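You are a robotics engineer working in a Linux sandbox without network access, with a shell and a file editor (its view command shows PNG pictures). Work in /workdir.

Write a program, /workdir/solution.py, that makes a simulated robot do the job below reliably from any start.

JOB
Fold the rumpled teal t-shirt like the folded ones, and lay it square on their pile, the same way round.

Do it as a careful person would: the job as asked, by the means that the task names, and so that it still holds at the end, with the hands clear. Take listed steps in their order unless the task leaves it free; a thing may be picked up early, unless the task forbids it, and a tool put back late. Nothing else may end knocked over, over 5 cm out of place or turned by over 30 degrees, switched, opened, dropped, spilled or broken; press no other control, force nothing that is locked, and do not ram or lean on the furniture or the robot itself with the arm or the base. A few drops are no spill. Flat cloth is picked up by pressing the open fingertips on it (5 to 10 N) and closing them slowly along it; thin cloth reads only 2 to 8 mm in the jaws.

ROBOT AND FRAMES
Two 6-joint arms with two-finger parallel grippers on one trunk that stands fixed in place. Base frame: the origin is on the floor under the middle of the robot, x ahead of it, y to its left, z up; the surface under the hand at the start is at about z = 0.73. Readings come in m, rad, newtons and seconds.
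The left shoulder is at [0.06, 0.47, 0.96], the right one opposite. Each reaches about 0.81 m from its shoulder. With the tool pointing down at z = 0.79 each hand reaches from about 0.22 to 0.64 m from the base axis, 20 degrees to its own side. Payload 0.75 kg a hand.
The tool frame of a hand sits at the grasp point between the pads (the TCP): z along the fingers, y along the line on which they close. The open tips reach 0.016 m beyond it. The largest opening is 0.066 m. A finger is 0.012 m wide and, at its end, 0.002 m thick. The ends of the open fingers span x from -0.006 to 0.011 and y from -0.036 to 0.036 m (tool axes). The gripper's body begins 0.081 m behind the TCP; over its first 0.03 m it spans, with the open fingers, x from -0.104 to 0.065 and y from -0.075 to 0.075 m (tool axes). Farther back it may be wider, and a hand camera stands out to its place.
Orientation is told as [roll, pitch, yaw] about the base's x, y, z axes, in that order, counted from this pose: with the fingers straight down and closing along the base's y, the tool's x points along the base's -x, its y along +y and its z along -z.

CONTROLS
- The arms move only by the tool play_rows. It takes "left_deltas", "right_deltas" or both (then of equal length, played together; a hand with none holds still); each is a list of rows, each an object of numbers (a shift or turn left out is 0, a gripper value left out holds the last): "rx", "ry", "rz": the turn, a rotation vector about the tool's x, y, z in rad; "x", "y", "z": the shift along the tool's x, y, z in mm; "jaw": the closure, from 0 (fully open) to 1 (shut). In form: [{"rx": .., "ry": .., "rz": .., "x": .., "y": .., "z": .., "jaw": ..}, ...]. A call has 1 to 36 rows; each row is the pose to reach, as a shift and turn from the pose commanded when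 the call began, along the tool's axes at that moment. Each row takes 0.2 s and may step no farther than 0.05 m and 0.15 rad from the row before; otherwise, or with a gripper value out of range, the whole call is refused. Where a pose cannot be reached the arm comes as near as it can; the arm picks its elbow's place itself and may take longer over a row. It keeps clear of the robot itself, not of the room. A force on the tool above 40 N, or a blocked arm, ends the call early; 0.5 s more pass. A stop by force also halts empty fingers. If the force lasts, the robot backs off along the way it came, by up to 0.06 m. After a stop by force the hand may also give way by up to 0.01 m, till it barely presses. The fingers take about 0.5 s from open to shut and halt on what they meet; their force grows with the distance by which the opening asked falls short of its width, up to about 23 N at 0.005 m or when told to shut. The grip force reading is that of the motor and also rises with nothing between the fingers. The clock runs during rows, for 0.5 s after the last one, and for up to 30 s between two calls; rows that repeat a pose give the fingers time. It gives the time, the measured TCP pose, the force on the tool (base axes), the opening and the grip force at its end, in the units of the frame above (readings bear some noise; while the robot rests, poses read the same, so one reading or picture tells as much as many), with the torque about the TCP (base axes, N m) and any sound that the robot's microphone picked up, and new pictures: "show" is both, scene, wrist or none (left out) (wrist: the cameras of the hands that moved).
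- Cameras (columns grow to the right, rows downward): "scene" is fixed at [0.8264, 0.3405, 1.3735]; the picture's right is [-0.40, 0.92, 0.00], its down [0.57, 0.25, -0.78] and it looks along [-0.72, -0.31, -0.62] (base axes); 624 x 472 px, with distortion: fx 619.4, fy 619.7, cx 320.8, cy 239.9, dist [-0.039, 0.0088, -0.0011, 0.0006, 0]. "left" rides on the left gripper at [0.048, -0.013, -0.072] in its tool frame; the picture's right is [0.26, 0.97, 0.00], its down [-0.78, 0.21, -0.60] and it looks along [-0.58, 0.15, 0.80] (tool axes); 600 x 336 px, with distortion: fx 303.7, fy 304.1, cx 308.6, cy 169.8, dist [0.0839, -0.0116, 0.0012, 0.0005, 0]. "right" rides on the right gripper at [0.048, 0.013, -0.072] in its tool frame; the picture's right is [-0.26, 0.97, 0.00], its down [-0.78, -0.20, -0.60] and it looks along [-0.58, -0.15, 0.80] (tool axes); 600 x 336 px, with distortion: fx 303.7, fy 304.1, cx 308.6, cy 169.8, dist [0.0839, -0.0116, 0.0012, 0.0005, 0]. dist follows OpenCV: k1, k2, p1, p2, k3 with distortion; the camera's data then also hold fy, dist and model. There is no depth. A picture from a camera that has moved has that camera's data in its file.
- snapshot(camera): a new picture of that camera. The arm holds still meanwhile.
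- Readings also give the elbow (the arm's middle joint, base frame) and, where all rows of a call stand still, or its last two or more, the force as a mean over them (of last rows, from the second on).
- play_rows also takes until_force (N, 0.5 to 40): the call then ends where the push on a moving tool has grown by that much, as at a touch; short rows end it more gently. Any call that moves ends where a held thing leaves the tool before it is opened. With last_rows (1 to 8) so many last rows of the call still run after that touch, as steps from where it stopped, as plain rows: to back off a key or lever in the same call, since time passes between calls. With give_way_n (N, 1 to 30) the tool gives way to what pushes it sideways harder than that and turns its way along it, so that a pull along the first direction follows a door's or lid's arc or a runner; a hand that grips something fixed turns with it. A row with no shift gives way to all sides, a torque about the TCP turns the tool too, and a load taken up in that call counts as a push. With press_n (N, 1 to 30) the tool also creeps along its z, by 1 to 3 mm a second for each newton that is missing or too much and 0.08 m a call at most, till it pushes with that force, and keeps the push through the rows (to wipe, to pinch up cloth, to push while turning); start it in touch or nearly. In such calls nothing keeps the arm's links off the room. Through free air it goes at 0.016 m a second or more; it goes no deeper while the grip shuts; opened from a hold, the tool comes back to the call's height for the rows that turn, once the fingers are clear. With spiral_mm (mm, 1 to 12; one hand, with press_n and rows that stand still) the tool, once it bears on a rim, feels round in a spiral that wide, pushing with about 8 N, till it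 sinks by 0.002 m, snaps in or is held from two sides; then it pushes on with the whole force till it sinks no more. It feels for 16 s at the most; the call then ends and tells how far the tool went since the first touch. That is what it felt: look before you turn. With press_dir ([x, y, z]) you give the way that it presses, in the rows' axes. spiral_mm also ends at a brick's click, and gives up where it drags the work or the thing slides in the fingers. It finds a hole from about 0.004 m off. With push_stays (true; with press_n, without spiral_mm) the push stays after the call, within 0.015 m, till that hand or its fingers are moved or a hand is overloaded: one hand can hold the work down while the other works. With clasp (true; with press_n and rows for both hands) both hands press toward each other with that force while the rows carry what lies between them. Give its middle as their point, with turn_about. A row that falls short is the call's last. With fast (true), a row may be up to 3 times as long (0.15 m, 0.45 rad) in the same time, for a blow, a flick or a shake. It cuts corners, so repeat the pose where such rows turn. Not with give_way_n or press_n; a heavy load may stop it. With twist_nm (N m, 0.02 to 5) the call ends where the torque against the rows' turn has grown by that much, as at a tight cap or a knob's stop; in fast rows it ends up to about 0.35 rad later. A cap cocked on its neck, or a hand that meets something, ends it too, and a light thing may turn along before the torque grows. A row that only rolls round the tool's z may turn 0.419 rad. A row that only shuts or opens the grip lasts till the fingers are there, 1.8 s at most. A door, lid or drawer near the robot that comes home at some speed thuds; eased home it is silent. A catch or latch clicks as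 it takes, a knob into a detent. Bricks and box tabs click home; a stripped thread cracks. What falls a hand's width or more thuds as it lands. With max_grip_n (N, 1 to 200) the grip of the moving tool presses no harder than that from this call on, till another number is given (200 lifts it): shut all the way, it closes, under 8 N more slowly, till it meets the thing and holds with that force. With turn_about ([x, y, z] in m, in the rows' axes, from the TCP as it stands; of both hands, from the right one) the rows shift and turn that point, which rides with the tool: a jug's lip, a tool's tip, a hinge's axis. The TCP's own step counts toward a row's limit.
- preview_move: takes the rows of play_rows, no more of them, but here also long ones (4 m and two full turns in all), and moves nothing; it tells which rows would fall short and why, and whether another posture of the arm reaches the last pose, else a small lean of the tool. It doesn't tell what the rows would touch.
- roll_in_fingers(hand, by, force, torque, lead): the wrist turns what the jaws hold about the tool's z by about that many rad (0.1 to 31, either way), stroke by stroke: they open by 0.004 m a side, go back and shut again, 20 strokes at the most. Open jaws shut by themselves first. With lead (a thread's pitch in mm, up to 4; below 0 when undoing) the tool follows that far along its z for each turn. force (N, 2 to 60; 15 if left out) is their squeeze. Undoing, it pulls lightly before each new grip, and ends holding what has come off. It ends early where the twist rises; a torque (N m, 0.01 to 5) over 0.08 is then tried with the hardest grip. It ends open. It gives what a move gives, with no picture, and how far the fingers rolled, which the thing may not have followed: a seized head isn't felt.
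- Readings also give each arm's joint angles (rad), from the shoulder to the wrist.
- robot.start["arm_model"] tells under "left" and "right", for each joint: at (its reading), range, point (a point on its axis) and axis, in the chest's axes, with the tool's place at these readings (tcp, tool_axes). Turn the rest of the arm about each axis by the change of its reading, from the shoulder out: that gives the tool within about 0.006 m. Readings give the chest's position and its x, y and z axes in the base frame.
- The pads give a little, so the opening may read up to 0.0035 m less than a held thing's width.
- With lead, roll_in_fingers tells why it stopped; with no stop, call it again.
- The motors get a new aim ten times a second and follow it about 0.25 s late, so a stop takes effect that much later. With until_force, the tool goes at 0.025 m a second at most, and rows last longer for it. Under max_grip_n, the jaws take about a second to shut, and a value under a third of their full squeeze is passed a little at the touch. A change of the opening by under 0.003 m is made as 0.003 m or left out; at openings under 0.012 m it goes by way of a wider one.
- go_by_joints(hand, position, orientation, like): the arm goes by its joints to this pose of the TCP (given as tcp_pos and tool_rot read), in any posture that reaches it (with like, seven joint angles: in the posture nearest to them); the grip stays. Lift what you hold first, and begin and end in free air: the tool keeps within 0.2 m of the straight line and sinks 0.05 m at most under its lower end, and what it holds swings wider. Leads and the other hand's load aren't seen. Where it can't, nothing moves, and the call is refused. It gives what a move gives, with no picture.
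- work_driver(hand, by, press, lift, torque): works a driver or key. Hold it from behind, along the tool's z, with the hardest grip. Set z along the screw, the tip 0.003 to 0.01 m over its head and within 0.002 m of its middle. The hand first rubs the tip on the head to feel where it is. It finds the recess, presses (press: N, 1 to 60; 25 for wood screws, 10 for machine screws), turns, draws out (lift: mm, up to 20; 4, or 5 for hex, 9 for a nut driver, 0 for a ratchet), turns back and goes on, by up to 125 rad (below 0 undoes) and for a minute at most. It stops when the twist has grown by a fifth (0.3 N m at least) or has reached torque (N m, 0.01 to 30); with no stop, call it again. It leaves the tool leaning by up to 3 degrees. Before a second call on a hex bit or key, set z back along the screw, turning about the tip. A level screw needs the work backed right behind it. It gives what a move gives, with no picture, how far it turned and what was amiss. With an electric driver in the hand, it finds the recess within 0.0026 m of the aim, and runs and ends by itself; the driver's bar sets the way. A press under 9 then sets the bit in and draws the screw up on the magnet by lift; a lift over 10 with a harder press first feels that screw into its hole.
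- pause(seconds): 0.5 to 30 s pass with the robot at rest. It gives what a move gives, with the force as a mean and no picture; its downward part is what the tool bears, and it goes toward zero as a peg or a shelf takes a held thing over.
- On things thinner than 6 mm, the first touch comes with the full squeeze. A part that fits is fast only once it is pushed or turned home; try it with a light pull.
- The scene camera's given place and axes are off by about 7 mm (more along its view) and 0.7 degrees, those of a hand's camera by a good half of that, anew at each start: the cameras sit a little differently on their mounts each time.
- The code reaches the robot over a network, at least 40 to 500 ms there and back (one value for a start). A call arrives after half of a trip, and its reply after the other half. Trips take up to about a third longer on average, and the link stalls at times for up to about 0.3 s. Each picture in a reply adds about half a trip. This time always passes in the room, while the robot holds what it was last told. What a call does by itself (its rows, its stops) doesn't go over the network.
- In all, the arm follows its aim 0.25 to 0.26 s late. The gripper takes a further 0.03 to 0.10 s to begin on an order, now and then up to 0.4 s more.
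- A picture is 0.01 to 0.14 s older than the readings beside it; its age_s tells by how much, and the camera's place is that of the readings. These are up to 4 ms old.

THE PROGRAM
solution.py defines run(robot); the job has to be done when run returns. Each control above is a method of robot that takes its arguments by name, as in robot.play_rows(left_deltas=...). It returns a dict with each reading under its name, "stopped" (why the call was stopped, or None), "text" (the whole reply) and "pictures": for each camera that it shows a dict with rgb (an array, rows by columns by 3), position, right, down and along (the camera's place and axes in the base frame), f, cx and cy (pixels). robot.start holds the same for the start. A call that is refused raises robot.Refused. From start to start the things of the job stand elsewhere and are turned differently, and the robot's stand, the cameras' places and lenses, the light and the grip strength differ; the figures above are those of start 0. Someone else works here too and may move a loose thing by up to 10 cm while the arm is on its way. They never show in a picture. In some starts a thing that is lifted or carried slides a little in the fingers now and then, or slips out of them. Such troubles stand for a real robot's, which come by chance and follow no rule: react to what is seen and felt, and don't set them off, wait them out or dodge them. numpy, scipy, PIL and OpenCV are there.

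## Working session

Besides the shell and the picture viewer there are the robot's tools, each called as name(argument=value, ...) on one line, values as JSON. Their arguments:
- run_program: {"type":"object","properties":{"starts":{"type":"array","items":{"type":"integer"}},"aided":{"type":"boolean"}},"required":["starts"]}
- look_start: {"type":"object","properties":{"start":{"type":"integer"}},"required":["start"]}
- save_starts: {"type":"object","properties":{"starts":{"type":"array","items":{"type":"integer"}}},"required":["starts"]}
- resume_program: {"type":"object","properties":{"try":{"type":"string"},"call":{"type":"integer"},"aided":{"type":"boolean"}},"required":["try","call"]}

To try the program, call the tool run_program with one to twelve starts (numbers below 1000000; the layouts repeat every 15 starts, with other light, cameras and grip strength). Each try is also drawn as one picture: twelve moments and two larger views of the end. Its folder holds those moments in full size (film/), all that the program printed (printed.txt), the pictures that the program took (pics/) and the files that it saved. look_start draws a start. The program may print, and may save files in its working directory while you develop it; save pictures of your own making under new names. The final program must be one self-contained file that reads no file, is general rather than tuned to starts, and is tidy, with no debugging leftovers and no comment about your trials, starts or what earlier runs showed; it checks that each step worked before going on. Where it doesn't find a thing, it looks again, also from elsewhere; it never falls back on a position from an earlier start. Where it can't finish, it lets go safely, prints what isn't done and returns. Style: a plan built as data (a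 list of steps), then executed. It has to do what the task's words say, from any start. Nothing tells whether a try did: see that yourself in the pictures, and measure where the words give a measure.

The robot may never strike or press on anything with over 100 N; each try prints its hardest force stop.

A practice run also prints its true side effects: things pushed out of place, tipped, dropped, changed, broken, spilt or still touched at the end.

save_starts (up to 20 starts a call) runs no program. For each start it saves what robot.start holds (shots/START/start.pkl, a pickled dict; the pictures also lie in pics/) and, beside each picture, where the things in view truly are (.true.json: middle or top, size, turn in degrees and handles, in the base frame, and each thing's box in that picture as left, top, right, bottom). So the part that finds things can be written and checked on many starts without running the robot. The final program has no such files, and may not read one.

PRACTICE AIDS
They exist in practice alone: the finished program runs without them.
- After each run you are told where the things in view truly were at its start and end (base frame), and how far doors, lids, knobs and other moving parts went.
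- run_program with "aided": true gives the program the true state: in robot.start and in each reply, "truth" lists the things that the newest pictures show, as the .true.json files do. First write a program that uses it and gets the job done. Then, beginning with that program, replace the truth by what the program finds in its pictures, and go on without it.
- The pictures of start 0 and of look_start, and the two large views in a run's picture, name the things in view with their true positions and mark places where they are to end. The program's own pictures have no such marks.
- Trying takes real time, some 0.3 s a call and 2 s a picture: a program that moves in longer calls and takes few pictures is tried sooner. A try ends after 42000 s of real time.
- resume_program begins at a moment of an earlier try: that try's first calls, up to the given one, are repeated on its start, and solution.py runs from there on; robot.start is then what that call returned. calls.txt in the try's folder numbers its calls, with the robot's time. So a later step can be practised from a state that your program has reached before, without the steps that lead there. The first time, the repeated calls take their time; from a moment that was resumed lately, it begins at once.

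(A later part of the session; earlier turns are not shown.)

```bash
cd /workdir; cat src/p4_plan.py
```

```text
# ---------------------------------------------------------------- choosing poses

# Postures for looking, the same for both hands but mirrored: x, y, z, yaw, pitch, roll.
OVERVIEWS = [(0.48, 0.14, 1.15, 0.6, -0.6, -0.6), (0.4, 0.3, 1.2, 0.4, -0.4, -0.4), (0.28, 0.29, 1.2, 0.7, -0.7, -0.3)]
SURVEY = [(0.3, 0.27, 1.15, 1.8, -0.8, -0.5), (0.53, 0.24, 1.05, 1.8, -0.8, 0.5), (0.38, 0.15, 1.25, 0.8, -0.5, -0.6),
          *OVERVIEWS, (0.41, 0.13, 0.98, -0.5, -0.4, -0.6), (0.5, 0.2, 0.98, -1.0, -0.3, 0.5),
          (0.57, 0.25, 0.98, -2.3, -0.1, 0.4), (0.54, 0.13, 0.98, -2.7, -0.2, 0.3), (0.54, 0.29, 0.98, -2.6, 0.1, 0.0),
          (0.37, 0.13, 1.25, -2.7, -0.9, 0.5), (0.29, 0.22, 1.15, 2.4, -0.8, -0.6)]


def posture(arm, x, y, z, yaw, pitch, roll):
    return Pose(np.array([x, y * arm.side, z]), tool_axes(yaw * arm.side, pitch, roll * arm.side))


def vantage(sample, points, z, earlier):
    """A pose from which the camera of a sample view sees these points whole, sharply and from a new side."""
    arm, random = sample.arm, np.random.default_rng(len(earlier))
    yaw, pitch, roll, distance, across, down = random.uniform(
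        (-np.pi, -1.0, -0.7, 0.25, -0.25, -0.25), (np.pi, 0.6, 0.7, 0.6, 0.25, 0.05), (30000, 6)).T
    axes = tool_axes(yaw, pitch, roll)
    camera = axes @ sample.mount.axes
    sight = np.einsum("nij,nj->ni", camera, at(across + 1j * down, 1.0))
    origin = at(points.mean(), z) - distance[:, None] * sight
    position = origin - axes @ sample.mount.position
    free = np.pad(~arm.fingers[1:-1, 1:-1], 1).astype(np.uint8)
    margin = cv2.remap(cv2.distanceTransform(free, cv2.DIST_L2, 3),
                       sample.pixels_of((at(points, z) - origin[:, None]) @ camera), None, cv2.INTER_NEAREST)
    slant = flat(sight) / -sight[:, 2]
    cost = (arm.strain(position, axes, 0.88) + excess((0.97 - position[:, 2]) / 0.02) + excess((position[:, 0] - 0.72) / 0.03)
            + excess(-position[:, 1] * arm.side / 0.03) + excess((18 - margin) / 6).sum(1)
            + 5 * distance + np.abs(slant) ** 2 + 0.03 * ((arm.solve(position, axes)[0] - arm.angles) ** 2).sum(1))
    for view in earlier:
        ray = at(points.mean(), z) - view.camera().position
        cost += 4 * np.exp(-np.abs(slant - flat(ray) / -ray[2]) ** 2 / 0.4 ** 2)
    return Pose(position[cost.argmin()], axes[cost.argmin()])


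# Fingertips with cloth between them: their middle and height, the line from the right hand to the left,
# how far apart they are, and how far the fingers had best lean ahead, square to that line.
Hold = namedtuple("Hold", "middle z line span lean", defaults=(0.0, 0.0))


def tip_of(arm, hold):
    return at(hold.middle + arm.side * hold.line * hold.span / 2, hold.z)


def pinches(first, second):
    """The two ways of taking a pair of points, one with each hand."""
    return [Hold((first + second) / 2, TABLE_Z, sign * unit(first - second), np.abs(first - second)) for sign in (1, -1)]


class Leans:
    """Attitudes that a hand may take on a line of cloth, and how awkward it is to pinch in each.

    The fingers close across the line, or along it where they are `astride` an edge. In the pinch the line between
    their tips has one of the `tilts`. `care` tells how much twisting the cloth matters, `stride` how far a joint
    may turn from one hold to the next.
    """

    def __init__(self, yaws, pitches, rolls, care, stride, tilts=(0.0,), astride=False):
        self.care, self.stride = care, stride
        yaw, pitch, roll = (part.ravel() for part in np.meshgrid(yaws, pitches, rolls))
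        self.axes = tool_axes(yaw + astride * np.pi / 2, pitch, roll)
        self.ahead = np.arctan2(-self.axes[:, 1, 2], -self.axes[:, 2, 2])
        self.awkward = care * yaw ** 2 + pitch ** 2 + excess((np.abs(pitch) - 0.6) / 0.1) + 60 * roll ** 2
        self.pinching = {side: np.flatnonzero(np.isclose(roll[:, None], side * np.array(tilts)).any(1)
                                              & (np.abs(pitch) < 0.8) & (care * yaw ** 2 < 2.5)) for side in (1, -1)}


def fan(most, count):
    return np.linspace(-most, most, count)


ROUGH = Leans([0.0], fan(0.9, 13), fan(1.4, 9), 6, 3.0)
WRY = Leans(fan(0.6, 5), fan(0.75, 11), [0.0], 6, 3.0)
FINE = Leans(fan(0.9, 13), fan(0.9, 13), fan(1.5, 21), 6, 1.2)
LOOSE = Leans(fan(1.5, 13), fan(0.9, 13), fan(1.5, 11), 0.4, 1.5)
ALOFT = Leans([0.0], fan(0.9, 7), fan(1.4, 9), 3, 3.0, fan(0.7, 5))


def crowding(arm, hold, axes):
    """Grows from 0 as the gripper's body nears the plane halfway to the other hand."""
    span = np.asarray(hold.span)[..., None]
    inward = -arm.side * flat(gripper_body(-FINGERTIP * axes[..., 2], axes)) / np.asarray(hold.line)[..., None, None]
    return (span > 0) * excess((inward.real.max(-1) + 0.014 - span / 2) / 0.005)


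def route(arm, holds, leans):
    """How hard it is to pinch at the first hold and go through the others, and the hand's axes at each.

    The fields of the holds may be arrays, to weigh many moves at once.
    """
    totals, attitudes = [], []
    for facing in (1, -1):
        total, chosen, angles, pinching = 0, [], [], leans.pinching[arm.side * facing]
        twist = leans.care * (1 - leans.axes[pinching, 0] @ leans.axes[:, 0].T)
        for hold in holds:
            axes = ((tool_axes(np.angle(facing * hold.line)) @ FINGERS_DOWN)[..., None, :, :]
                    @ (leans.axes if chosen else leans.axes[pinching]))
            tip = tip_of(arm, hold)[..., None, :]
            cost = 3 * arm.strain(tip - FINGERTIP * axes[..., 2], axes) + 3 * crowding(arm, hold, axes)
            if chosen:
                cost = (cost + 0.25 * (facing * leans.ahead - np.asarray(hold.lean)[..., None]) ** 2)[..., None, :] + twist
                axes = np.take_along_axis(axes, cost.argmin(-1)[..., None, None], -3)
                total = total + cost.min(-1)
            else:
                total = cost + leans.awkward[pinching]
            chosen.append(axes)
            angles.append(arm.solve(tip - FINGERTIP * axes[..., 2], axes)[0])
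        totals.append(total + 10 * excess(np.abs(np.diff(angles, axis=0)) - leans.stride).sum((0, -1)))
        attitudes.append(np.stack(chosen, -3))
    totals, attitudes = np.concatenate(totals, -1), np.concatenate(attitudes, -4)
    return totals.min(-1), np.take_along_axis(attitudes, totals.argmin(-1)[..., None, None, None, None], -4)[..., 0, :, :, :]


def effort(arms, holds, leans=ROUGH):
    """A rough measure of how hard these moves are; the hands should not cross."""
    return sum(route(arm, holds, leans)[0] for arm in arms) + (len(arms) > 1) * excess((-holds[0].line.imag - 0.2) / 0.15)


def stretch(arms, holds):
    """A still rougher measure: it grows from 0 as the holds get too far from the shoulders."""
    return sum(excess((np.linalg.norm(tip_of(arm, hold) - arm.shoulder, axis=-1) - 0.72) / 0.03) for hold in holds for arm in arms)


def gap(poses):
    """The least distance between the middle lines of the two arms."""
    lines = []
    for arm, pose in poses.items():
        joints = arm.links(arm.solve(*pose)[0])[0]
        lines.append(np.r_[np.linspace(joints[2], joints[4], 7), np.linspace(joints[4], pose.position, 5)])
    return np.linalg.norm(lines[0][:, None] - lines[1], axis=-1).min() if len(lines) > 1 else np.inf


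# The poses of the hands at each hold, and the number of the hold at which the cloth hangs before it is laid down.
Move = namedtuple("Move", "cost holds poses hang")


def plan_move(arms, lift, lay, leans=FINE):
    holds = lift + lay
    cost, poses = 0, [{} for _ in holds]
    for arm in arms:
        own, attitudes = route(arm, holds, leans)
        for hold, axes, stop in zip(holds, attitudes, poses):
            stop[arm] = Pose(tip_of(arm, hold) - FINGERTIP * axes[:, 2], axes)
        cost += own
    return Move(cost + sum(excess((0.135 - gap(stop)) / 0.01) for stop in poses), holds, poses, len(lift))


def swing_between(first, last):
    """The angle from one line of the hands to another, the way round that does not cross the arms."""
    return np.angle(last / 1j) - np.angle(first / 1j)


def lifting(pinch, hang, clear):
    """Holds that take the cloth from the pinch straight up by `clear` and then round to where it hangs."""
    swing = swing_between(pinch.line, hang.line)
    count = max(3, int(np.ceil(abs(swing) / 0.45)))
    return [pinch] + [Hold(pinch.middle + share * (hang.middle - pinch.middle),
                           pinch.z + max(np.sqrt(share) * (hang.z - pinch.z), clear), pinch.line * np.exp(1j * share * swing),
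                           pinch.span + share * (hang.span - pinch.span), share * hang.lean)
                      for share in np.arange(count) / count]


# How cloth is laid down by dragging it: the span of the hands; their way, as distance still to go and
# height; the outline that the cloth will have, as distance behind the hands + i * place along their line;
# and how far it is first lifted straight up.
Drape = namedtuple("Drape", "span way outline clear", defaults=(0.06,))


def drape_holds(drape, middle, line, trail, floor=TABLE_Z):
    return [Hold(middle - 1j * line * trail * behind, floor + height, line, drape.span, 0.5 * trail)
            for behind, height in drape.way]


def cramp(room, points):
    """Grows from 0 as cloth at these points nears the bounds of the room."""
    margin = ROOM_GRID.sample(room, points)
    return (excess((0.015 - margin) / 0.012) + 0.15 * excess(1 - margin / 0.06)).sum(0)


def plan_drape(arms, room, pinch, drape, trail, afterwards, leans=FINE):
    """The best move that takes the cloth at the pinch and lays it down again within the room.

    The cloth comes to lie ahead of the hands' line if `trail` is 1 and behind it if -1. `afterwards` tells how
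    hard the next step would be, given a function that places points of the drape's outline on the table.
    """
    middles = ROOM_GRID.points[::4, ::4][room[::4, ::4] > 0]
    middles, lines = (part.ravel() for part in np.meshgrid(middles, 1j * np.exp(1j * np.radians(np.arange(-96, 97, 6)))))

    def place(local):
        return middles + lines * (local.imag - 1j * trail * local.real)

    cost = cramp(room, place(drape.outline[:, None])) + 0.3 * swing_between(pinch.line, lines) ** 2
    best = np.argsort(cost + stretch(arms, drape_holds(drape, middles, lines, trail)))[:1600]
    best = np.r_[best[:100], best[100::3]]
    middles, lines, cost = middles[best], lines[best], cost[best]
    cost = cost + afterwards(place)
    holds = drape_holds(drape, middles, lines, trail)
    rough = cost + effort(arms, [holds[-1] if leans is LOOSE else pinch._replace(line=pinch.line + 0 * lines)] + holds,
                          ROUGH)
    moves = []
    for k in np.argsort(rough)[:8]:
        holds = drape_holds(drape, middles[k], lines[k], trail)
        move = plan_move(arms, lifting(pinch, holds[0], drape.clear), holds, leans)
        moves.append(move._replace(cost=move.cost + cost[k]))
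    return min(moves, key=lambda move: move.cost)


def poking(arm, points, z, inward):
    """A move in one attitude that sets the end of the shut fingers on each point; they lean toward `inward`."""
    axes = tool_axes(*(part.ravel() for part in np.meshgrid(
        np.linspace(-np.pi, np.pi, 48, endpoint=False), np.linspace(-1.1, 1.1, 23), np.linspace(-1.1, 1.1, 23))))
    ends = np.array([(-0.006, 0.0, FINGERTIP), (0.011, 0.0, FINGERTIP)]) @ np.swapaxes(axes, -1, -2)
    end = np.take_along_axis(ends, ends[..., 2].argmin(-1)[:, None, None], 1)[:, 0]
    lean = (flat(axes[..., 2]) / inward).real / -axes[:, 2, 2]
    way = at(np.linspace(points[0], points[-1], 4), z)[:, None] - end
    angles = arm.solve(way, axes)[0]
    cost = (arm.strain(way, axes).sum(0) + excess((0.45 - lean) / 0.05) + 3 * (1 + axes[:, 2, 2])
            + 0.5 * (flat(axes[..., 0]) / inward).real ** 2 + 0.02 * ((angles[0] - arm.angles) ** 2).sum(1)
            + 10 * excess(np.abs(np.diff(angles, axis=0)) - 1).sum((0, 2)))
    best = cost.argmin()
    return Move(cost[best], points, [{arm: Pose(at(point, z) - end[best], axes[best])} for point in points], 0)
```

```bash
cd /workdir; cat src/p1_arm.py; cat src/p3_find.py
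```

```text
"""Fold the teal t-shirt like the ones on the pile and lay it square on top of them.

The arms are first calibrated against the grain of the table. The shirt is shaken out, laid flat by
its hem, folded under on both sides and halved. It takes both hands to lay it down neatly, so the
pile is drawn within their reach on its board and slid back afterwards. After every step the robot
looks at the shirt and goes on from the furthest step of PLAN whose result it sees.

Points on the table are complex numbers x + iy in the base frame; a direction is one of length 1.
"""
from collections import namedtuple
from functools import cached_property, partial

import cv2
import numpy as np
from scipy.spatial.transform import Rotation

TABLE_Z = 0.73
UP = np.array([0.0, 0.0, 1.0])


class Setback(Exception):
    """A step did not work out."""


class OutOfReach(Setback):
    """A step cannot be done where the shirt lies now."""


# ---------------------------------------------------------------- geometry

def at(point, z):
    point = np.asarray(point)
    return np.stack(np.broadcast_arrays(point.real, point.imag, z), -1).astype(float)


def flat(position):
    return position[..., 0] + 1j * position[..., 1]


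def unit(vector):
    return vector / np.abs(vector)


def turn(vector):
    return Rotation.from_rotvec(vector).as_matrix()


def turn_between(first, second):
    """The rotation vector, in the axes of `first`, that leads to `second`."""
    return Rotation.from_matrix(first.T @ second).as_rotvec()


def excess(value):
    return np.maximum(value, 0.0) ** 2


FINGERS_DOWN = np.diag([-1.0, 1.0, -1.0])


def tool_axes(yaw, pitch=0.0, roll=0.0):
    """The hand's camera faces `yaw`; the fingers lean ahead by `pitch` and to the left by `roll`."""
    angles = np.stack(np.broadcast_arrays(yaw, -np.asarray(pitch), roll), -1)
    matrices = Rotation.from_euler("ZYX", angles.reshape(-1, 3)).as_matrix()
    return matrices.reshape(angles.shape[:-1] + (3, 3)) @ FINGERS_DOWN


# ---------------------------------------------------------------- arms

ELBOW = np.array([0.0596, 0.0, 0.3])
UPPER_ARM, ELBOW_OFFSET = np.linalg.norm(ELBOW), np.arctan2(ELBOW[0], ELBOW[2])
FOREARM, HAND, FINGERTIP, JAW_SPAN = 0.3, 0.2, 0.016, 0.066
WRIST_REACH, FULL_STRETCH = 0.58, 0.598
STAND_FRONT, STAND_TOP = 0.175, 0.85
GRIPPER_BODY = np.array([(x, side * y, z) for side in (1, -1) for x, y, z in (
    (0.068, 0.03, -0.081), (0.03, 0.075, -0.081), (-0.03, 0.075, -0.081), (-0.104, 0.03, -0.081),
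    (-0.118, 0.02, -0.12), (0.07, 0.02, -0.12), (0.0, 0.055, -0.04), (0.0, 0.04, -HAND))])
# Expected size of an arm's errors: joint offsets, shift and tilt of its base, shift and turn of its camera.
ERROR_SIZES = np.array([0.01, 0.01, 0.012, 0.04, 0.04, 0.07] + [0.004, 0.004, 0.012, 0.004, 0.004]
                       + [0.004] * 3 + [0.007] * 3)
ARM_ERRORS = 11

Pose = namedtuple("Pose", "position axes")


class Wall(namedtuple("Wall", "point outward")):
    """An edge of the table beyond which other furniture may stand."""

    def beyond(self, points):
        return ((points - self.point) / self.outward).real


def gripper_body(position, axes):
    return position[..., None, :] + GRIPPER_BODY @ np.swapaxes(axes, -1, -2)


class Arm:
    """Kinematics of one arm, and the difference between where it reads and where it truly is."""

    def __init__(self, name, side):
        self.name, self.side = name, side
        self.shoulder = np.array([0.06, 0.47 * side, 0.96])
        self.errors = np.zeros(len(ERROR_SIZES))
        self.opening, self.walls = JAW_SPAN, []
        self.read = self.angles = self.width = self.command = self.goal = self.trim = self.fingers = None

    def take_reading(self, reply):
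        axes = Rotation.from_euler("xyz", reply[f"{self.name}_tool_rot"]).as_matrix() @ FINGERS_DOWN
        self.read = Pose(np.array(reply[f"{self.name}_tcp_pos"]), axes)
        self.angles = np.delete(reply[f"{self.name}_joint angles"], 2)
        self.angles[[0, 3, 5]] *= -self.side
        self.width = reply[f"{self.name}_gripper_width"]

    def stay(self):
        """Take the place where the hand has come to rest as the one commanded."""
        self.command, self.goal, self.trim = self.read, self.pose(), np.zeros(3)

    def settle(self):
        """From now on make up for how far the hand rests from its goal; False if that is too far."""
        miss = self.goal.position - self.pose().position
        close = np.linalg.norm(miss) < 0.035
        self.trim = self.trim + close * miss
        return close

    def links(self, angles):
        """A point on each joint's axis, that axis, and the pose of the tool."""
        position, axes, points, hinges = self.shoulder, np.eye(3), [], []
        for angle, hinge, link in zip(angles, np.eye(3)[[2, 1, 1, 2, 1, 2]],
                                      (0 * UP, ELBOW, FOREARM * UP, 0 * UP, 0 * UP, HAND * UP)):
            points.append(position)
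            hinges.append(axes @ hinge)
            axes = axes @ turn(angle * hinge)
            position = position + axes @ link
        return np.array(points), np.array(hinges), Pose(position, axes)

    def solve(self, position, axes):
        """Joint angles for any number of poses, and the distance of the wrist from the shoulder."""
        wrist = position - HAND * axes[..., 2] - self.shoulder
        distance = np.linalg.norm(wrist, axis=-1)
        swing = np.angle(flat(wrist))
        bend = np.arccos(np.clip((distance ** 2 - UPPER_ARM ** 2 - FOREARM ** 2) / (2 * UPPER_ARM * FOREARM), -1, 1))
        lean = np.arctan2(np.abs(flat(wrist)), wrist[..., 2]) - np.angle(UPPER_ARM + FOREARM * np.exp(1j * bend))
        out = np.exp(1j * swing)
        forearm = np.stack([at(out * np.cos(lean + bend), -np.sin(lean + bend)), at(1j * out, 0.0),
                            at(out * np.sin(lean + bend), np.cos(lean + bend))], -2)
        hand = forearm @ axes
        return np.stack([swing, lean - ELBOW_OFFSET, bend + ELBOW_OFFSET,
                         np.arctan2(hand[..., 1, 2], hand[..., 0, 2]), np.arccos(np.clip(hand[..., 2, 2], -1, 1)),
                         np.arctan2(hand[..., 2, 1], -hand[..., 2, 0])], -1), distance

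    def strain(self, position, axes, floor=TABLE_Z):
        """Grows from 0 as a pose nears the arm's limits or the gripper nears the floor, the stand or a wall."""
        angles, distance = self.solve(position, axes)
        body = gripper_body(position, axes)
        off_stand = np.minimum(np.maximum(body[..., 0] - STAND_FRONT, body[..., 2] - STAND_TOP).min(-1),
                               np.maximum(position[..., 0] - STAND_FRONT - 0.01, position[..., 2] - STAND_TOP))
        berth = np.interp(body[..., 2], (0.97, 1.0, 1.15, 1.25), (0.065, 0.0, 0.0, -0.3))
        walls = sum(excess((berth + wall.beyond(flat(body))).max(-1) / 0.012) for wall in self.walls)
        return (walls + excess((distance - WRIST_REACH) / 0.015) + excess((np.abs(angles[..., 0]) - 1.6) / 0.2)
                + excess((angles[..., 1] - 1.12) / 0.07)
                + excess((angles[..., 2] - 2.9) / 0.12) + excess((np.abs(angles[..., 3]) - 2.0) / 0.4)
                + excess((angles[..., 4] - 2.0) / 0.12) + excess((0.45 - angles[..., 4]) / 0.2)
                + excess((np.abs(angles[..., 5]) - 2.8) / 0.15)
                + excess((floor + 0.03 - body[..., 2].min(-1)) / 0.012) + excess((0.037 - off_stand) / 0.01))

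    def error_slope(self, angles, point):
        """How each of the errors shifts and turns something that rides on the hand at this point."""
        points, hinges, tool = self.links(angles)
        eye, zero = np.eye(3), np.zeros((3, 3))
        tilt = np.cross(eye[:2], point - at(0.4, TABLE_Z)).T
        return np.block([[np.cross(hinges, point - points).T, eye, tilt, tool.axes, zero],
                         [hinges.T, zero, eye[:, :2], zero, tool.axes]])

    def corrected(self, pose, angles, sign):
        twist = sign * self.error_slope(angles, pose.position)[:, :ARM_ERRORS] @ self.errors[:ARM_ERRORS]
        return Pose(pose.position + twist[:3], turn(twist[3:]) @ pose.axes)

    def pose(self):
        """Where the tool truly is."""
        return self.corrected(self.read, self.angles, 1)

    def aim(self, pose):
        """The pose to command so that the tool truly comes to this one, as far as the arm is long enough."""
        position, axes = self.corrected(pose, self.solve(*pose)[0], -1)
        wrist = position + self.trim - HAND * axes[:, 2] - self.shoulder
        return Pose(position + self.trim - wrist * max(1 - FULL_STRETCH / np.linalg.norm(wrist), 0.0), axes)


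# ---------------------------------------------------------------- motion

ROW_SHIFT, ROW_TURN, ROWS_PER_CALL, FAST_PACE = 0.045, 0.135, 36, 3

# Where the hands go next ({arm: Pose}), how wide they open on the way, and in how many rows at least.
Way = namedtuple("Way", "poses opening rows", defaults=(None, 1))


def rows_needed(first, second):
    return max(np.linalg.norm(second.position - first.position) / ROW_SHIFT,
               np.linalg.norm(turn_between(first.axes, second.axes)) / ROW_TURN)


def straight(arm, start, end, share):
    return Pose(start.position + share * (end.position - start.position),
                start.axes @ turn(share * turn_between(start.axes, end.axes)))


def by_joints(arm, start, end, share):
    """Between two poses in free air; the hand does not dip on the way."""
    first, last = arm.solve(*start)[0], arm.solve(*end)[0]
    position, axes = arm.links(first + share * (last - first))[2]
    lowest = min(start.position[2] + share * (end.position[2] - start.position[2]), 1.0)
    return Pose(position + max(lowest - position[2], 0.0) * UP, axes)


class Body:
    """Moves both arms through true poses and keeps their readings."""

    def __init__(self, robot):
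        self.robot = robot
        self.arms = self.left, self.right = Arm("left", 1), Arm("right", -1)
        self.reply = robot.start
        for arm in self.arms:
            arm.take_reading(robot.start)
            arm.stay()

    def move(self, *ways, between=straight, show=None, **options):
        """Go through the ways; returns why the robot stopped early, or None."""
        arms = [arm for arm in self.arms if any(arm in way.poses for way in ways)]
        paths = {arm: [(arm.goal, arm.opening)] for arm in arms}
        pace = FAST_PACE if options.get("fast") else 1
        for way in ways:
            ends = {arm: (paths[arm][-1][0], way.poses.get(arm) or paths[arm][-1][0]) for arm in arms}
            samples = [[between(arm, *ends[arm], k / 8) for k in range(9)] for arm in arms]
            count = max(way.rows, int(np.ceil(8 / pace * max(rows_needed(*pair) for poses in samples
                                                             for pair in zip(poses, poses[1:])))))
            for arm in arms:
                before = paths[arm][-1][1]
                after = way.opening if way.opening is not None and arm in way.poses else before
                paths[arm] += [(between(arm, *ends[arm], k / count), before + (after - before) * k / count)
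                               for k in range(1, count + 1)]
        return self.play({arm: path[1:] for arm, path in paths.items()}, pace, show, **options)

    def play(self, paths, pace, show, **options):
        length = len(next(iter(paths.values())))
        for first in range(0, length, ROWS_PER_CALL):
            call = dict(options)
            if show and first + ROWS_PER_CALL >= length:
                call["show"] = show
            for arm, path in paths.items():
                call[f"{arm.name}_deltas"] = self.rows(arm, path[first:first + ROWS_PER_CALL], pace)
            self.reply = self.robot.play_rows(**call)
            for arm in self.arms:
                arm.take_reading(self.reply)
            short = [arm for arm in paths if any(key.startswith(f"{arm.name} hand out") for key in self.reply)]
            behind = max(np.linalg.norm(arm.read.position - arm.command.position) for arm in paths) > 0.04
            stopped = self.reply["stopped"] or ("a hand fell short" if short and behind else None)
            for arm in paths if stopped else short:
                arm.stay()
            if stopped:
                return stopped
        return None

    @staticmethod
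    def rows(arm, path, pace):
        origin, rows = arm.command, []
        for arm.goal, arm.opening in path:
            aim = arm.aim(arm.goal)
            arm.command = straight(arm, arm.command, aim, 1 / max(rows_needed(arm.command, aim) / (1.08 * pace), 1))
            numbers = [*1000 * origin.axes.T @ (arm.command.position - origin.position),
                       *turn_between(origin.axes, arm.command.axes), np.clip(1 - arm.opening / JAW_SPAN, 0, 1)]
            rows.append(dict(zip(("x", "y", "z", "rx", "ry", "rz", "jaw"), map(float, numbers))))
        return rows

    def views(self):
        """The hand cameras' pictures of the last reply."""
        pictures = self.reply.get("pictures") or {}
        return [View(arm, pictures[arm.name]) for arm in self.arms if arm.name in pictures]


# ---------------------------------------------------------------- finding things

ROOM_GRID = Grid(0.05 - 0.9j, 1.2 + 0.7j, 0.004)
CLOTH_GRID = Grid(0.08 - 0.7j, 1.0 + 0.6j, 0.002)
CLOTH_Z = TABLE_Z + 0.005

# The small t-shirt as it lies flat.
HEM_WIDTH, SHIRT_LENGTH, NECK_TO_PRINT, NECK_DEPTH, SHOULDER_DROP = 0.318, 0.43, 0.146, 0.052, 0.02

# A folded shirt: its middle, the direction of its collar, its size and the height of its top.
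Folded = namedtuple("Folded", "middle collar width length top")


def corners_of(folded):
    return folded.middle + folded.collar * (np.array([1, 1, -1, -1]) * folded.length
                                            + np.array([1j, -1j, -1j, 1j]) * folded.width) / 2


def beyond(folded, points):
    """How far these points lie outside a folded shirt's box."""
    local = (points - folded.middle) / folded.collar
    return np.maximum(np.abs(local.real) - folded.length / 2, np.abs(local.imag) - folded.width / 2)


def mosaic(views, grid, z, *kinds):
    """Blend of the views' layers on a plane, the nearest and steepest counting most; and the views per cell."""
    total, weights, count = 0, 0, 0
    for view in views:
        seen, *layers = view.chart(grid, z, *(getattr(view, kind) for kind in kinds))
        weight = seen * (0.002 / view.footprint(grid.points)) ** 3
        total, weights, count = total + weight * np.array(layers), weights + weight, count + seen
    return (*(total / (weights + 1e-9)), count)


def find_table(views):
    """How far each cell of ROOM_GRID lies inside the table's edge.

    The table is where the views' grain agrees, and the wood of the same colour that adjoins it.
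    """
    textures = np.array([grain(view)[0] for view in views])
    pairs = np.abs(textures).sum(0) ** 2 - (textures ** 2).sum(0)
    agreement = blur(textures.sum(0) ** 2 - (textures ** 2).sum(0), 6) / (blur(pairs, 6) + 1)
    sure = morph(GRAIN_GRID.sample(np.pad(agreement[2:-2, 2:-2], 2), ROOM_GRID.points) > 0.65, cv2.MORPH_OPEN, 6)
    sure = filled(outline_of(morph(sure, cv2.MORPH_ERODE, 3)), ROOM_GRID.shape)
    if sure.sum() * ROOM_GRID.cell ** 2 < 0.06:
        return None
    wood, blueness, count = mosaic(views, ROOM_GRID, TABLE_Z, "wood", "blueness")
    alike = (wood > 0.7) & (count >= 2) & (blueness < np.median(blueness[sure & (wood > 0.7)]) + 0.11)
    _, patches = cv2.connectedComponents(morph(alike | sure, cv2.MORPH_OPEN, 6).astype(np.uint8))
    hull = cv2.convexHull(outline_of(patches == np.bincount(patches[sure]).argmax()))
    box = filled(cv2.boxPoints(cv2.minAreaRect(hull)).round().astype(np.int32)[:, None], ROOM_GRID.shape)
    return ROOM_GRID.depth(filled(hull, ROOM_GRID.shape) | morph(box, cv2.MORPH_OPEN, 28))


def far_edges(table):
    """The edges of the table that face away from the robot."""
    corners = ROOM_GRID.place_of(cv2.boxPoints(cv2.minAreaRect(outline_of(table > 0)))[:, None])
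    middles = (corners + np.roll(corners, 1)) / 2
    return [Wall(point, outward) for point, outward in zip(middles, unit(middles - corners.mean())) if outward.real > 0.3]


def spot_pile(views, table):
    """Roughly where the pile's top shirt lies."""
    orange, _ = mosaic(views, ROOM_GRID, TABLE_Z + 0.04, "orange")
    contour = outline_of(morph((orange > 0.5) & (table > -0.08), cv2.MORPH_OPEN, 6))
    if contour is None or cv2.contourArea(contour) * ROOM_GRID.cell ** 2 < 0.01:
        return None
    return ROOM_GRID.points[filled(contour, ROOM_GRID.shape)].mean()


def evenly(points):
    """An outline anticlockwise, smoothed, with a point every 2 mm."""
    if np.sum(points.conj() * np.roll(points, -1)).imag < 0:
        points = points[::-1]
    points = sum(np.roll(points, k) for k in (-1, 0, 1)) / 3
    arc = np.r_[0, np.cumsum(np.abs(np.roll(points, -1) - points))]
    return np.interp(np.arange(0, arc[-1], 0.002), arc, np.r_[points, points[:1]])


def fit_rectangle(points):
    """Middle, long direction, width and length of the box that most of an outline follows."""
    ways = np.exp(1j * np.radians(np.arange(0, 180, 0.5)))
    local = points * ways.conj()[:, None]
    low, high = (np.percentile([local.real, local.imag], share, axis=2) for share in (8, 92))
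    size = high - low
    off = np.minimum(np.abs([local.real, local.imag] - low[..., None]), np.abs([local.real, local.imag] - high[..., None]))
    best = np.argmin(np.where(size[0] >= size[1], np.minimum(off.min(0) ** 2, 0.008 ** 2).sum(1), np.inf))
    return complex(*(low + high)[:, best] / 2) * ways[best], ways[best], size[1, best], size[0, best]


def find_pile(views, near):
    """The pile's top shirt, from views that see it from different sides."""
    grid = Grid(near - 0.22 - 0.22j, near + 0.22 + 0.22j, 0.002)

    def agreement(z):
        charts = [view.chart(grid, z, view.orange) for view in views]
        count, hits = sum(seen for seen, _ in charts), sum(seen * orange for seen, orange in charts)
        return ((hits > count - 0.5) & (count >= 2)).sum() / (((hits > 0.5) & (count >= 2)).sum() + 1)

    z = max(TABLE_Z + np.arange(0.01, 0.12, 0.004), key=agreement)
    orange, shade, count = mosaic(views, grid, z, "orange", "shade")
    mask = morph(orange > 0.6, cv2.MORPH_OPEN, 2)
    contour = outline_of(mask)
    if contour is None or len(contour) < 200 or (grid.sample(count, grid.place_of(contour)) < 1).mean() > 0.03:
        return None
    outline = evenly(grid.place_of(contour))
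    middle, way, width, length = fit_rectangle(outline)
    inside = morph(mask, cv2.MORPH_ERODE, 3)
    lines = np.abs(blur(shade, 0.8) - blur(shade, 2.5))
    local = (grid.points - middle) / way
    ends = [lines[inside & (np.abs(local.imag) < 0.06) & (np.abs(sign * local.real - length / 2 + 0.035) < 0.03)].mean()
            for sign in (1, -1)]
    if not (0.12 < width < length < 0.3 and max(ends) > 1.3 * min(ends)):
        return None
    way = way if ends[0] > ends[1] else -way
    along = ((outline - middle) / way).real
    return Folded(middle + way * (along.max() - length / 2) / 2, way, width, along.max() + length / 2, z + 0.011)


class Cloth:
    """The teal shirt as it lies: its outline, and the print if that shows."""

    def __init__(self, views, z=CLOTH_Z):
        grid, self.z = CLOTH_GRID, z
        teal, yellow, shade, count = mosaic(views, grid, z, "teal", "yellow", "shade")
        body = morph(teal > 0.7, cv2.MORPH_OPEN, 1)
        emblem = (yellow > 0.5) & morph(body, cv2.MORPH_CLOSE, 22)
        contour = outline_of(morph(body | emblem | (teal + yellow > 0.7) & morph(emblem, cv2.MORPH_DILATE, 2),
                                   cv2.MORPH_CLOSE, 1))
        self.mask = filled(contour, grid.shape)
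        self.area = self.mask.sum() * grid.cell ** 2
        self.whole = self.area > 0.008 and (count[morph(self.mask, cv2.MORPH_DILATE, 3)] == 0).sum() < 25
        if self.area == 0:
            return
        self.middle = grid.points[self.mask].mean()
        self.depth = grid.depth(self.mask)
        self.outline = evenly(grid.place_of(contour))
        self.plain = plain = morph(self.mask & ~morph(emblem, cv2.MORPH_DILATE, 2), cv2.MORPH_ERODE, 2)
        self.creases = plain * (blur(shade * plain, 3) / (blur(plain, 3) + 1e-3)
                                - blur(shade * plain, 0.7) / (blur(plain, 0.7) + 1e-3))
        disc = morph(emblem & self.mask, cv2.MORPH_OPEN, 8)
        self.emblem = grid.points[disc].mean() if disc.sum() * grid.cell ** 2 > 0.0012 else None

    def inside(self, points):
        return CLOTH_GRID.sample(self.depth, points)

    def has_moved(self, views):
        """Whether these views show bare table where the cloth lay."""
        wood, yellow, _ = mosaic(views, CLOTH_GRID, self.z, "wood", "yellow")
        return morph((wood > 0.8) & (yellow < 0.2) & (self.depth > 0.01) & self.plain, cv2.MORPH_OPEN, 3).sum() > 80

    def tips(self, inset):
        """Two points just inside the ends of the cloth's longest extent."""
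        spans = np.abs(self.outline[:, None] - self.outline)
        cells = CLOTH_GRID.points[self.mask]
        return [tip + inset * unit(cells[np.abs(cells - tip) < 0.04].mean() - tip)
                for tip in self.outline[list(np.unravel_index(spans.argmax(), spans.shape))]]

    def corners(self, span=15):
        """Indices of the outline's outward corners, and the angles it turns by there."""
        line = self.outline
        bend = np.angle((np.roll(line, -span) - line) / (line - np.roll(line, span)))
        peak = np.max([np.roll(bend, k) for k in range(-span // 2, span // 2 + 1)], 0)
        found = np.flatnonzero((bend == peak) & (bend > 0.7))
        return found, bend[found]

    def hem(self):
        """The stretch of the outline, corner to corner, that is the hem; None if it does not show."""
        line, best = self.outline, (1.0, None)
        corners, _ = self.corners()
        for first in corners:
            for last in corners:
                edge = np.roll(line, -first)[:(last - first) % len(line) + 1]
                chord = edge[-1] - edge[0]
                if not -0.045 < abs(chord) - HEM_WIDTH < 0.03:
                    continue
                way = unit(chord)
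                bow = np.abs(((edge - edge[0]) / way).imag).max()
                behind = edge[0] + chord * np.linspace(0.1, 0.9, 17)[:, None] + 1j * way * np.linspace(0.025, 0.12, 8)
                sides = [np.roll(line, -index)[step * 25] - line[index] for index, step in ((first, -1), (last, 1))]
                skew = max(abs(np.angle(side / (1j * way))) for side in sides)
                stitches = CLOTH_GRID.sample(self.creases, edge[10:-10, None] + 1j * way * np.arange(0.012, 0.03, 0.001))
                doubt = (((abs(chord) - HEM_WIDTH) / 0.06) ** 2 + (bow / 0.04) ** 2 + (skew / 0.9) ** 2
                         + 5 * (self.inside(behind) < 0).mean() + 0.5 * (stitches.mean(0).max() < 0.008))
                if doubt < best[0]:
                    best = (doubt, edge)
        return best[1]

    def reach(self, points, way, limit=0.4):
        """How far the cloth goes on from each of these points in one direction."""
        steps = np.arange(0, limit, 0.001)
        outside = self.inside(np.asarray(points)[..., None] + np.asarray(way)[..., None] * steps) < 0
        return np.where(outside.any(-1), steps[outside.argmax(-1)], limit)

    def folded(self, top):
        """The shirt's box where it lies folded with the print on top, else None."""
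        middle, way, width, length = fit_rectangle(self.outline)
        if self.emblem is None or length > 0.3 or self.area < 0.8 * width * length:
            return None
        way = max((way * 1j ** k for k in range(4)), key=lambda way: ((middle - self.emblem) / way).real)
        local = (self.outline - middle) / way
        crest, neck = np.percentile(local.real, 8), local.real[np.abs(local.imag) < 0.07].max()
        right, left = np.percentile(local.imag, (8, 92))
        return Folded(middle + way * complex(crest + neck, right + left) / 2, way, left - right, neck - crest, top)

    def neck(self, way):
        """The middle of the neck opening, from the collar's seam that curves roughly this way from the print."""
        rise, aside, tilt, curve = (part.ravel() for part in np.meshgrid(
            np.arange(-0.024, 0.017, 0.002), np.arange(-0.05, 0.0505, 0.002), np.linspace(-0.36, 0.36, 7), (13, 17, 21)))
        across, axis = np.linspace(-0.046, 0.046, 31)[:, None], way * np.exp(1j * tilt)
        lowest = self.emblem + way * (NECK_TO_PRINT - NECK_DEPTH + rise + 1j * aside)
        seam = np.clip(CLOTH_GRID.sample(self.creases, lowest + axis * (curve * across ** 2 + 1j * across)), -0.03, 0.06)
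        best = np.argmax(seam.mean(0) - 3 * aside ** 2 - 0.03 * tilt ** 2)
        return lowest[best] + way * self.reach(lowest[best] + 1j * way * np.linspace(-0.065, 0.065, 27), way, 0.075).max()

    def front(self, length):
        """The shirt's frame where it lies face up, spread out and about so long, else None."""
        if self.emblem is None:
            return None
        ways = np.exp(1j * np.radians(np.arange(0, 360, 2.0)))[:, None]
        starts = self.emblem + 1j * ways * np.linspace(-0.05, 0.05, 11)
        above, below = self.reach(starts, ways), self.reach(starts, -ways)
        misfit = np.abs(above - NECK_TO_PRINT).mean(1) + np.abs(below - length + NECK_TO_PRINT).mean(1) + 3 * below.std(1)
        if misfit.min() > 0.08:
            return None
        front = Front(self, self.neck(ways[misfit.argmin(), 0]), ways[misfit.argmin(), 0])
        return front if -0.04 < front.length - length < 0.03 and min(map(front.half_width, (1, -1))) > 0.125 else None


class Front:
    """A shirt lying face up, whole or halved. Its frame has the lower edge at 0, x toward the neck and y to the left."""

    def __init__(self, cloth, neck, way):
        across = np.linspace(-0.11, 0.11, 23)
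        for _ in range(3):
            depths = NECK_TO_PRINT + cloth.reach(neck + way * (1j * across - NECK_TO_PRINT), -way)
            slant, self.length = np.polyfit(across, depths, 1)
            way = way * unit(1 + 1j * slant)
        self.cloth, self.neck, self.way, self.bow = cloth, neck, way, np.abs(depths - self.length).max()

    def place(self, local):
        return self.neck + self.way * (local - self.length)

    def half_width(self, side):
        """How far one side lies from the neck's line, just below the sleeve."""
        rows = self.length - np.linspace(0.185, 0.21, 6)
        return np.median(self.cloth.reach(self.place(np.maximum(rows, 0.02)), side * 1j * self.way))

    def ends(self, offset, inset):
        """The two points just inside the ends of a halved shirt, on a line beside its middle, that have all layers."""
        start, ways = self.place(0.1 + 1j * offset), np.array([-self.way, self.way])
        top = min(self.length - SHOULDER_DROP, SHIRT_LENGTH + 0.01 - self.length)
        return start + ways * (np.minimum(self.cloth.reach(start, ways), [0.11, top - 0.1]) - inset)
```

```bash
cd /workdir; cat dev/mk.sh; echo ----; cat dev/x7.py; echo ----; cat dev/x9.py; echo ----; cat dev/y.py; echo ----; cat dev/f18.py; echo ---; cat dev/sub.py; ls dev runs | head -150
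```

```text
#!/bin/bash
cd /workdir; cat src/p*.py dev/wrap.py "${@/#/dev/}" > solution.py
----
plain_run, plain_print = run, print
def instrument(robot):
    global PLAN, print
    def print(*a): note(*a)
    def wrap(name, before=None, after=None):
        inner = getattr(Job, name)
        def outer(job, *a, **k):
            old = robot.tag
            if before: before(job, *a, **k)
            try: return inner(job, *a, **k)
            finally:
                if after: after(job, *a, **k)
                robot.tag = old
        setattr(Job, name, outer)
    def tag(t): return lambda job, *a, **k: setattr(robot, 'tag', t)
    def looked(job):
        if job.cloth is not None: note(f'  [{len(robot.log)-1}] {(time.time()-T0)/60:.0f}min', seen(job))
        save(job, robot)
        if time.time()-T0 > LIMIT*60: raise TimeoutError
    def made(job, r): robot.arms = job.arms; JOB.append(job); RESTORE and restore(job); SETUP(job)
    wrap('__init__', after=made); wrap('look', tag('look'), looked); wrap('survey', tag('survey'))
    wrap('measure_pile', tag('pile'), lambda job, near: job.pile and note('    pile', np.round(job.pile.middle, 3), round(np.degrees(np.angle(job.pile.collar))), rigid(robot)))
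    wrap('perform', lambda job, move, *a, **k: note(f'    cost {move.cost:.1f}', np.round([move.holds[0].middle, move.holds[-1].middle], 2), np.degrees(np.angle([move.holds[0].line, move.holds[-1].line])).round()))
    wrap('pinch', after=lambda job, poses, o: note('    grip', [a.width for a in poses]))
    wrap('let_go', lambda job, arms, *a: note('    held', [a.width for a in arms]))
    wrap('pull_taut', after=lambda job, *a: note('    span', round(np.linalg.norm(np.subtract(*[a.goal.position + FINGERTIP * a.goal.axes[:, 2] for a in job.arms])), 3)))
    for step in PLAN: wrap(step.act.__name__, tag(step.act.__name__))
    PLAN = [s._replace(act=getattr(Job, s.act.__name__), name=s.act.__name__) for s in PLAN]
LIMIT = 75; JOB = []; RESTORE = True; SETUP = lambda job: None
def run(robot):
    robot = Logged(robot); instrument(robot); vary()
    try: plain_run(robot)
    except TimeoutError: note('TIME')
    except Exception: note(traceback.format_exc()[-900:]); plain_print('CRASH')
    finally:
        save(JOB[0], robot); note(teal_truth(robot), rigid(robot))
    plain_print(' '.join(l.strip()[:12] for l in open('notes.txt') if l[0] not in ' {' or 'setback' in l))
----
def run(robot):
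    robot = Logged(robot); instrument(robot); job = Job(robot); inner = robot.play_rows
    def play(**k):
        if robot.tag in SCENE: k['show'] = 'both' if k.get('show') else 'scene'
        return inner(**k)
    robot.play_rows = play
    try: script(job, robot)
    except Exception: note(traceback.format_exc()[-700:])
    finally: save(job, robot); note(teal_truth(robot), rigid(robot))
    plain_print(open('notes.txt').read()[-2500:])
----
SCENE = ('stack',)
def script(job, robot):
    mv = job.body.move
    def move(*ways, **k):
        if robot.tag == 'stack' and len(ways) == len(WRAP.way) - 1 and all(w.opening is None for w in ways) and not k and SPLIT[0]:
            return mv(*ways[:2]) or mv(*ways[2:])
        SPLIT[0] = robot.tag == 'stack' and len(ways) > 2 and all(w.opening is None for w in ways)
        return mv(*ways, **k)
    job.body.move = move
    job.pile_moved = True; job.look(); job.measure_pile(0.395-0.152j); job.stack(); job.look()
SPLIT = [False]
----
# wraps: what the hands did and where the edges came to lie
exec(open('/workdir/dev/v1.py').read().split("if __name__")[0])
def tips(o,arms):
    out=[]
    for a in arms:
        a.take_reading(o); p=a.pose(); out.append((p.position+0.016*p.axes[:,2],p.axes))
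    return out
def goal(o,a): g=o['goal'][a.name]; return g[0]+0.016*g[1][:,2],g[1]
for r in [r for p in sys.argv[1].split(',') for r in runs(p)]:
    log,arms,views=load(r); L=looks(log)
    for prev,nxt in zip(L,L[1:]):
        seg=[i for i in range(prev[-1]+1,nxt[0]) if log[i].get('tag') in ('wrap','stack')]
        if not seg: continue
        closed=[i for i in seg if max(log[i]['left_gripper_width'],log[i]['right_gripper_width'])<0.02]
        if len(closed)<3: continue
        pin=[i for i in closed if max(goal(log[i],a)[0][2] for a in arms)<0.79][0]; end=closed[-1]
        onp=goal(log[end],arms[0])[0][2]>0.785; z=0.806 if onp else 0.754
        V=views(*nxt); C=Cloth(V,z); P=C.folded(z)
        if P is None: print(r[-3:],nxt[-1],'no package'); continue
        V0=views(*prev); C0=Cloth(V0,0.74); H=C0.front(0.225)
        T=tips(log[end],arms); G=[goal(log[end],a) for a in arms]
        order=sorted((0,1),key=lambda k:((flat(T[k][0])-P.middle)/P.collar).real)
        a,b=(flat(G[k][0]) for k in order); way=unit(b-a); u=1j*way*np.sign(((P.middle-a)/way).imag); sg=(u/way).imag
        loc=lambda p:((p-a)/way).real+1j*((p-a)/u).real
        print(f"{r[-3:]} [{nxt[-1]}] {'pile' if onp else 'tabl'} {'half' if H else 'pack'} crest hand {arms[order[0]].name[0]} {P.width:.3f}x{P.length:.3f} span {abs(b-a):.3f}")
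        TP=tips(log[pin],arms)
        for k in order:
            s=f"    {arms[k].name[0]} "
            if H: q=(flat(TP[k][0])-H.place(0))/H.way; g=(flat(goal(log[pin],arms[k])[0])-H.place(0))/H.way; s+=f"pinch {q.real:.3f} {abs(q.imag):.3f} (aim {g.real:.3f} {abs(g.imag):.3f}) z {TP[k][0][2]:.3f} "
            for i in closed[closed.index(pin)+1:]:
                t,ax=tips(log[i],arms)[k]; s+=f"| u {loc(flat(t)).imag:.3f} h {t[2]-(0.78 if onp else 0.73):.3f} ln {np.arctan2((flat(ax[:,2])/u).real,-ax[2,2]):.1f} w{log[i][arms[k].name+'_gripper_width']*1000:.1f} "
            print(s)
        mid=a+u*0.085; lo=C.reach(mid+way*0.08,-way)-0.08
        st=a+way*(np.array([0.025,0.11,0.175])-lo)+u*0.085
        neck=loc(C.neck(P.collar))
        print('    A',0.085-C.reach(st,-u),'B',0.085+C.reach(st,u),'crest %.3f neck %.3f %.3f emb %.3f'%(-lo,neck.real,neck.imag,loc(C.emblem).imag))
---
def sub(path, pairs):
    s=open('/workdir/src/'+path).read()
    for a,b in pairs:
        assert s.count(a)==1,(path,a,s.count(a))
        s=s.replace(a,b)
    open('/workdir/src/'+path,'w').write(s)
dev:
base0.py
base1.py
c1.py
c2.py
c3.py
cal0.py
cal1.py
cal2.py
chain.py
chain2.py
dry.py
e1.py
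e2.py
e3.py
e4.py
e5.py
e6.py
e7.py
err_31.pkl
err_46.pkl
f0.py
f1.py
f10.py
f11.py
f12.py
f13.py
f14.py
f15.py
f16.py
f17.py
f18.py
f19.py
f2.py
f3.py
f4.py
f5.py
f6.py
f7.py
f8.py
f9.py
fake.py
fake_truth.py
g1.py
g2.py
g3.py
g4.py
mk.sh
sheet.py
sub.py
t1.py
t10.py
t2.py
t3.py
t4.py
t5.py
t6.py
t7.py
t8.py
t9.py
v1.py
v10.py
v2.py
v3.py
v4.py
v5.py
v6.py
v7.py
v8.py
v9.py
vis0.py
why.py
wrap.py
x1.py
x2.py
x3.py
x4.py
x5.py
x6.py
x7.py
x8.py
x9.py
y.py

runs:
002_start1
003_start1
004_start1
005_start0
005_start10
005_start11
005_start12
005_start13
005_start14
005_start2
005_start3
005_start4
005_start5
005_start7
005_start8
006_start17
006_start2
006_start32
006_start47
006_start62
006_start77
007_start17
007_start2
007_start32
007_start47
007_start62
007_start77
008_start17
008_start2
008_start32
008_start47
008_start62
008_start79
009_start1
009_start16
009_start31
009_start46
009_start61
009_start76
010_start1
010_start16
010_start31
010_start46
011_start105
011_start106
011_start107
011_start108
011_start109
011_start110
011_start111
011_start112
011_start113
011_start114
011_start115
011_start116
012_start107
012_start108
012_start110
012_start111
012_start113
012_start114
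013_start113
014_start113
015_start105
015_start107
```

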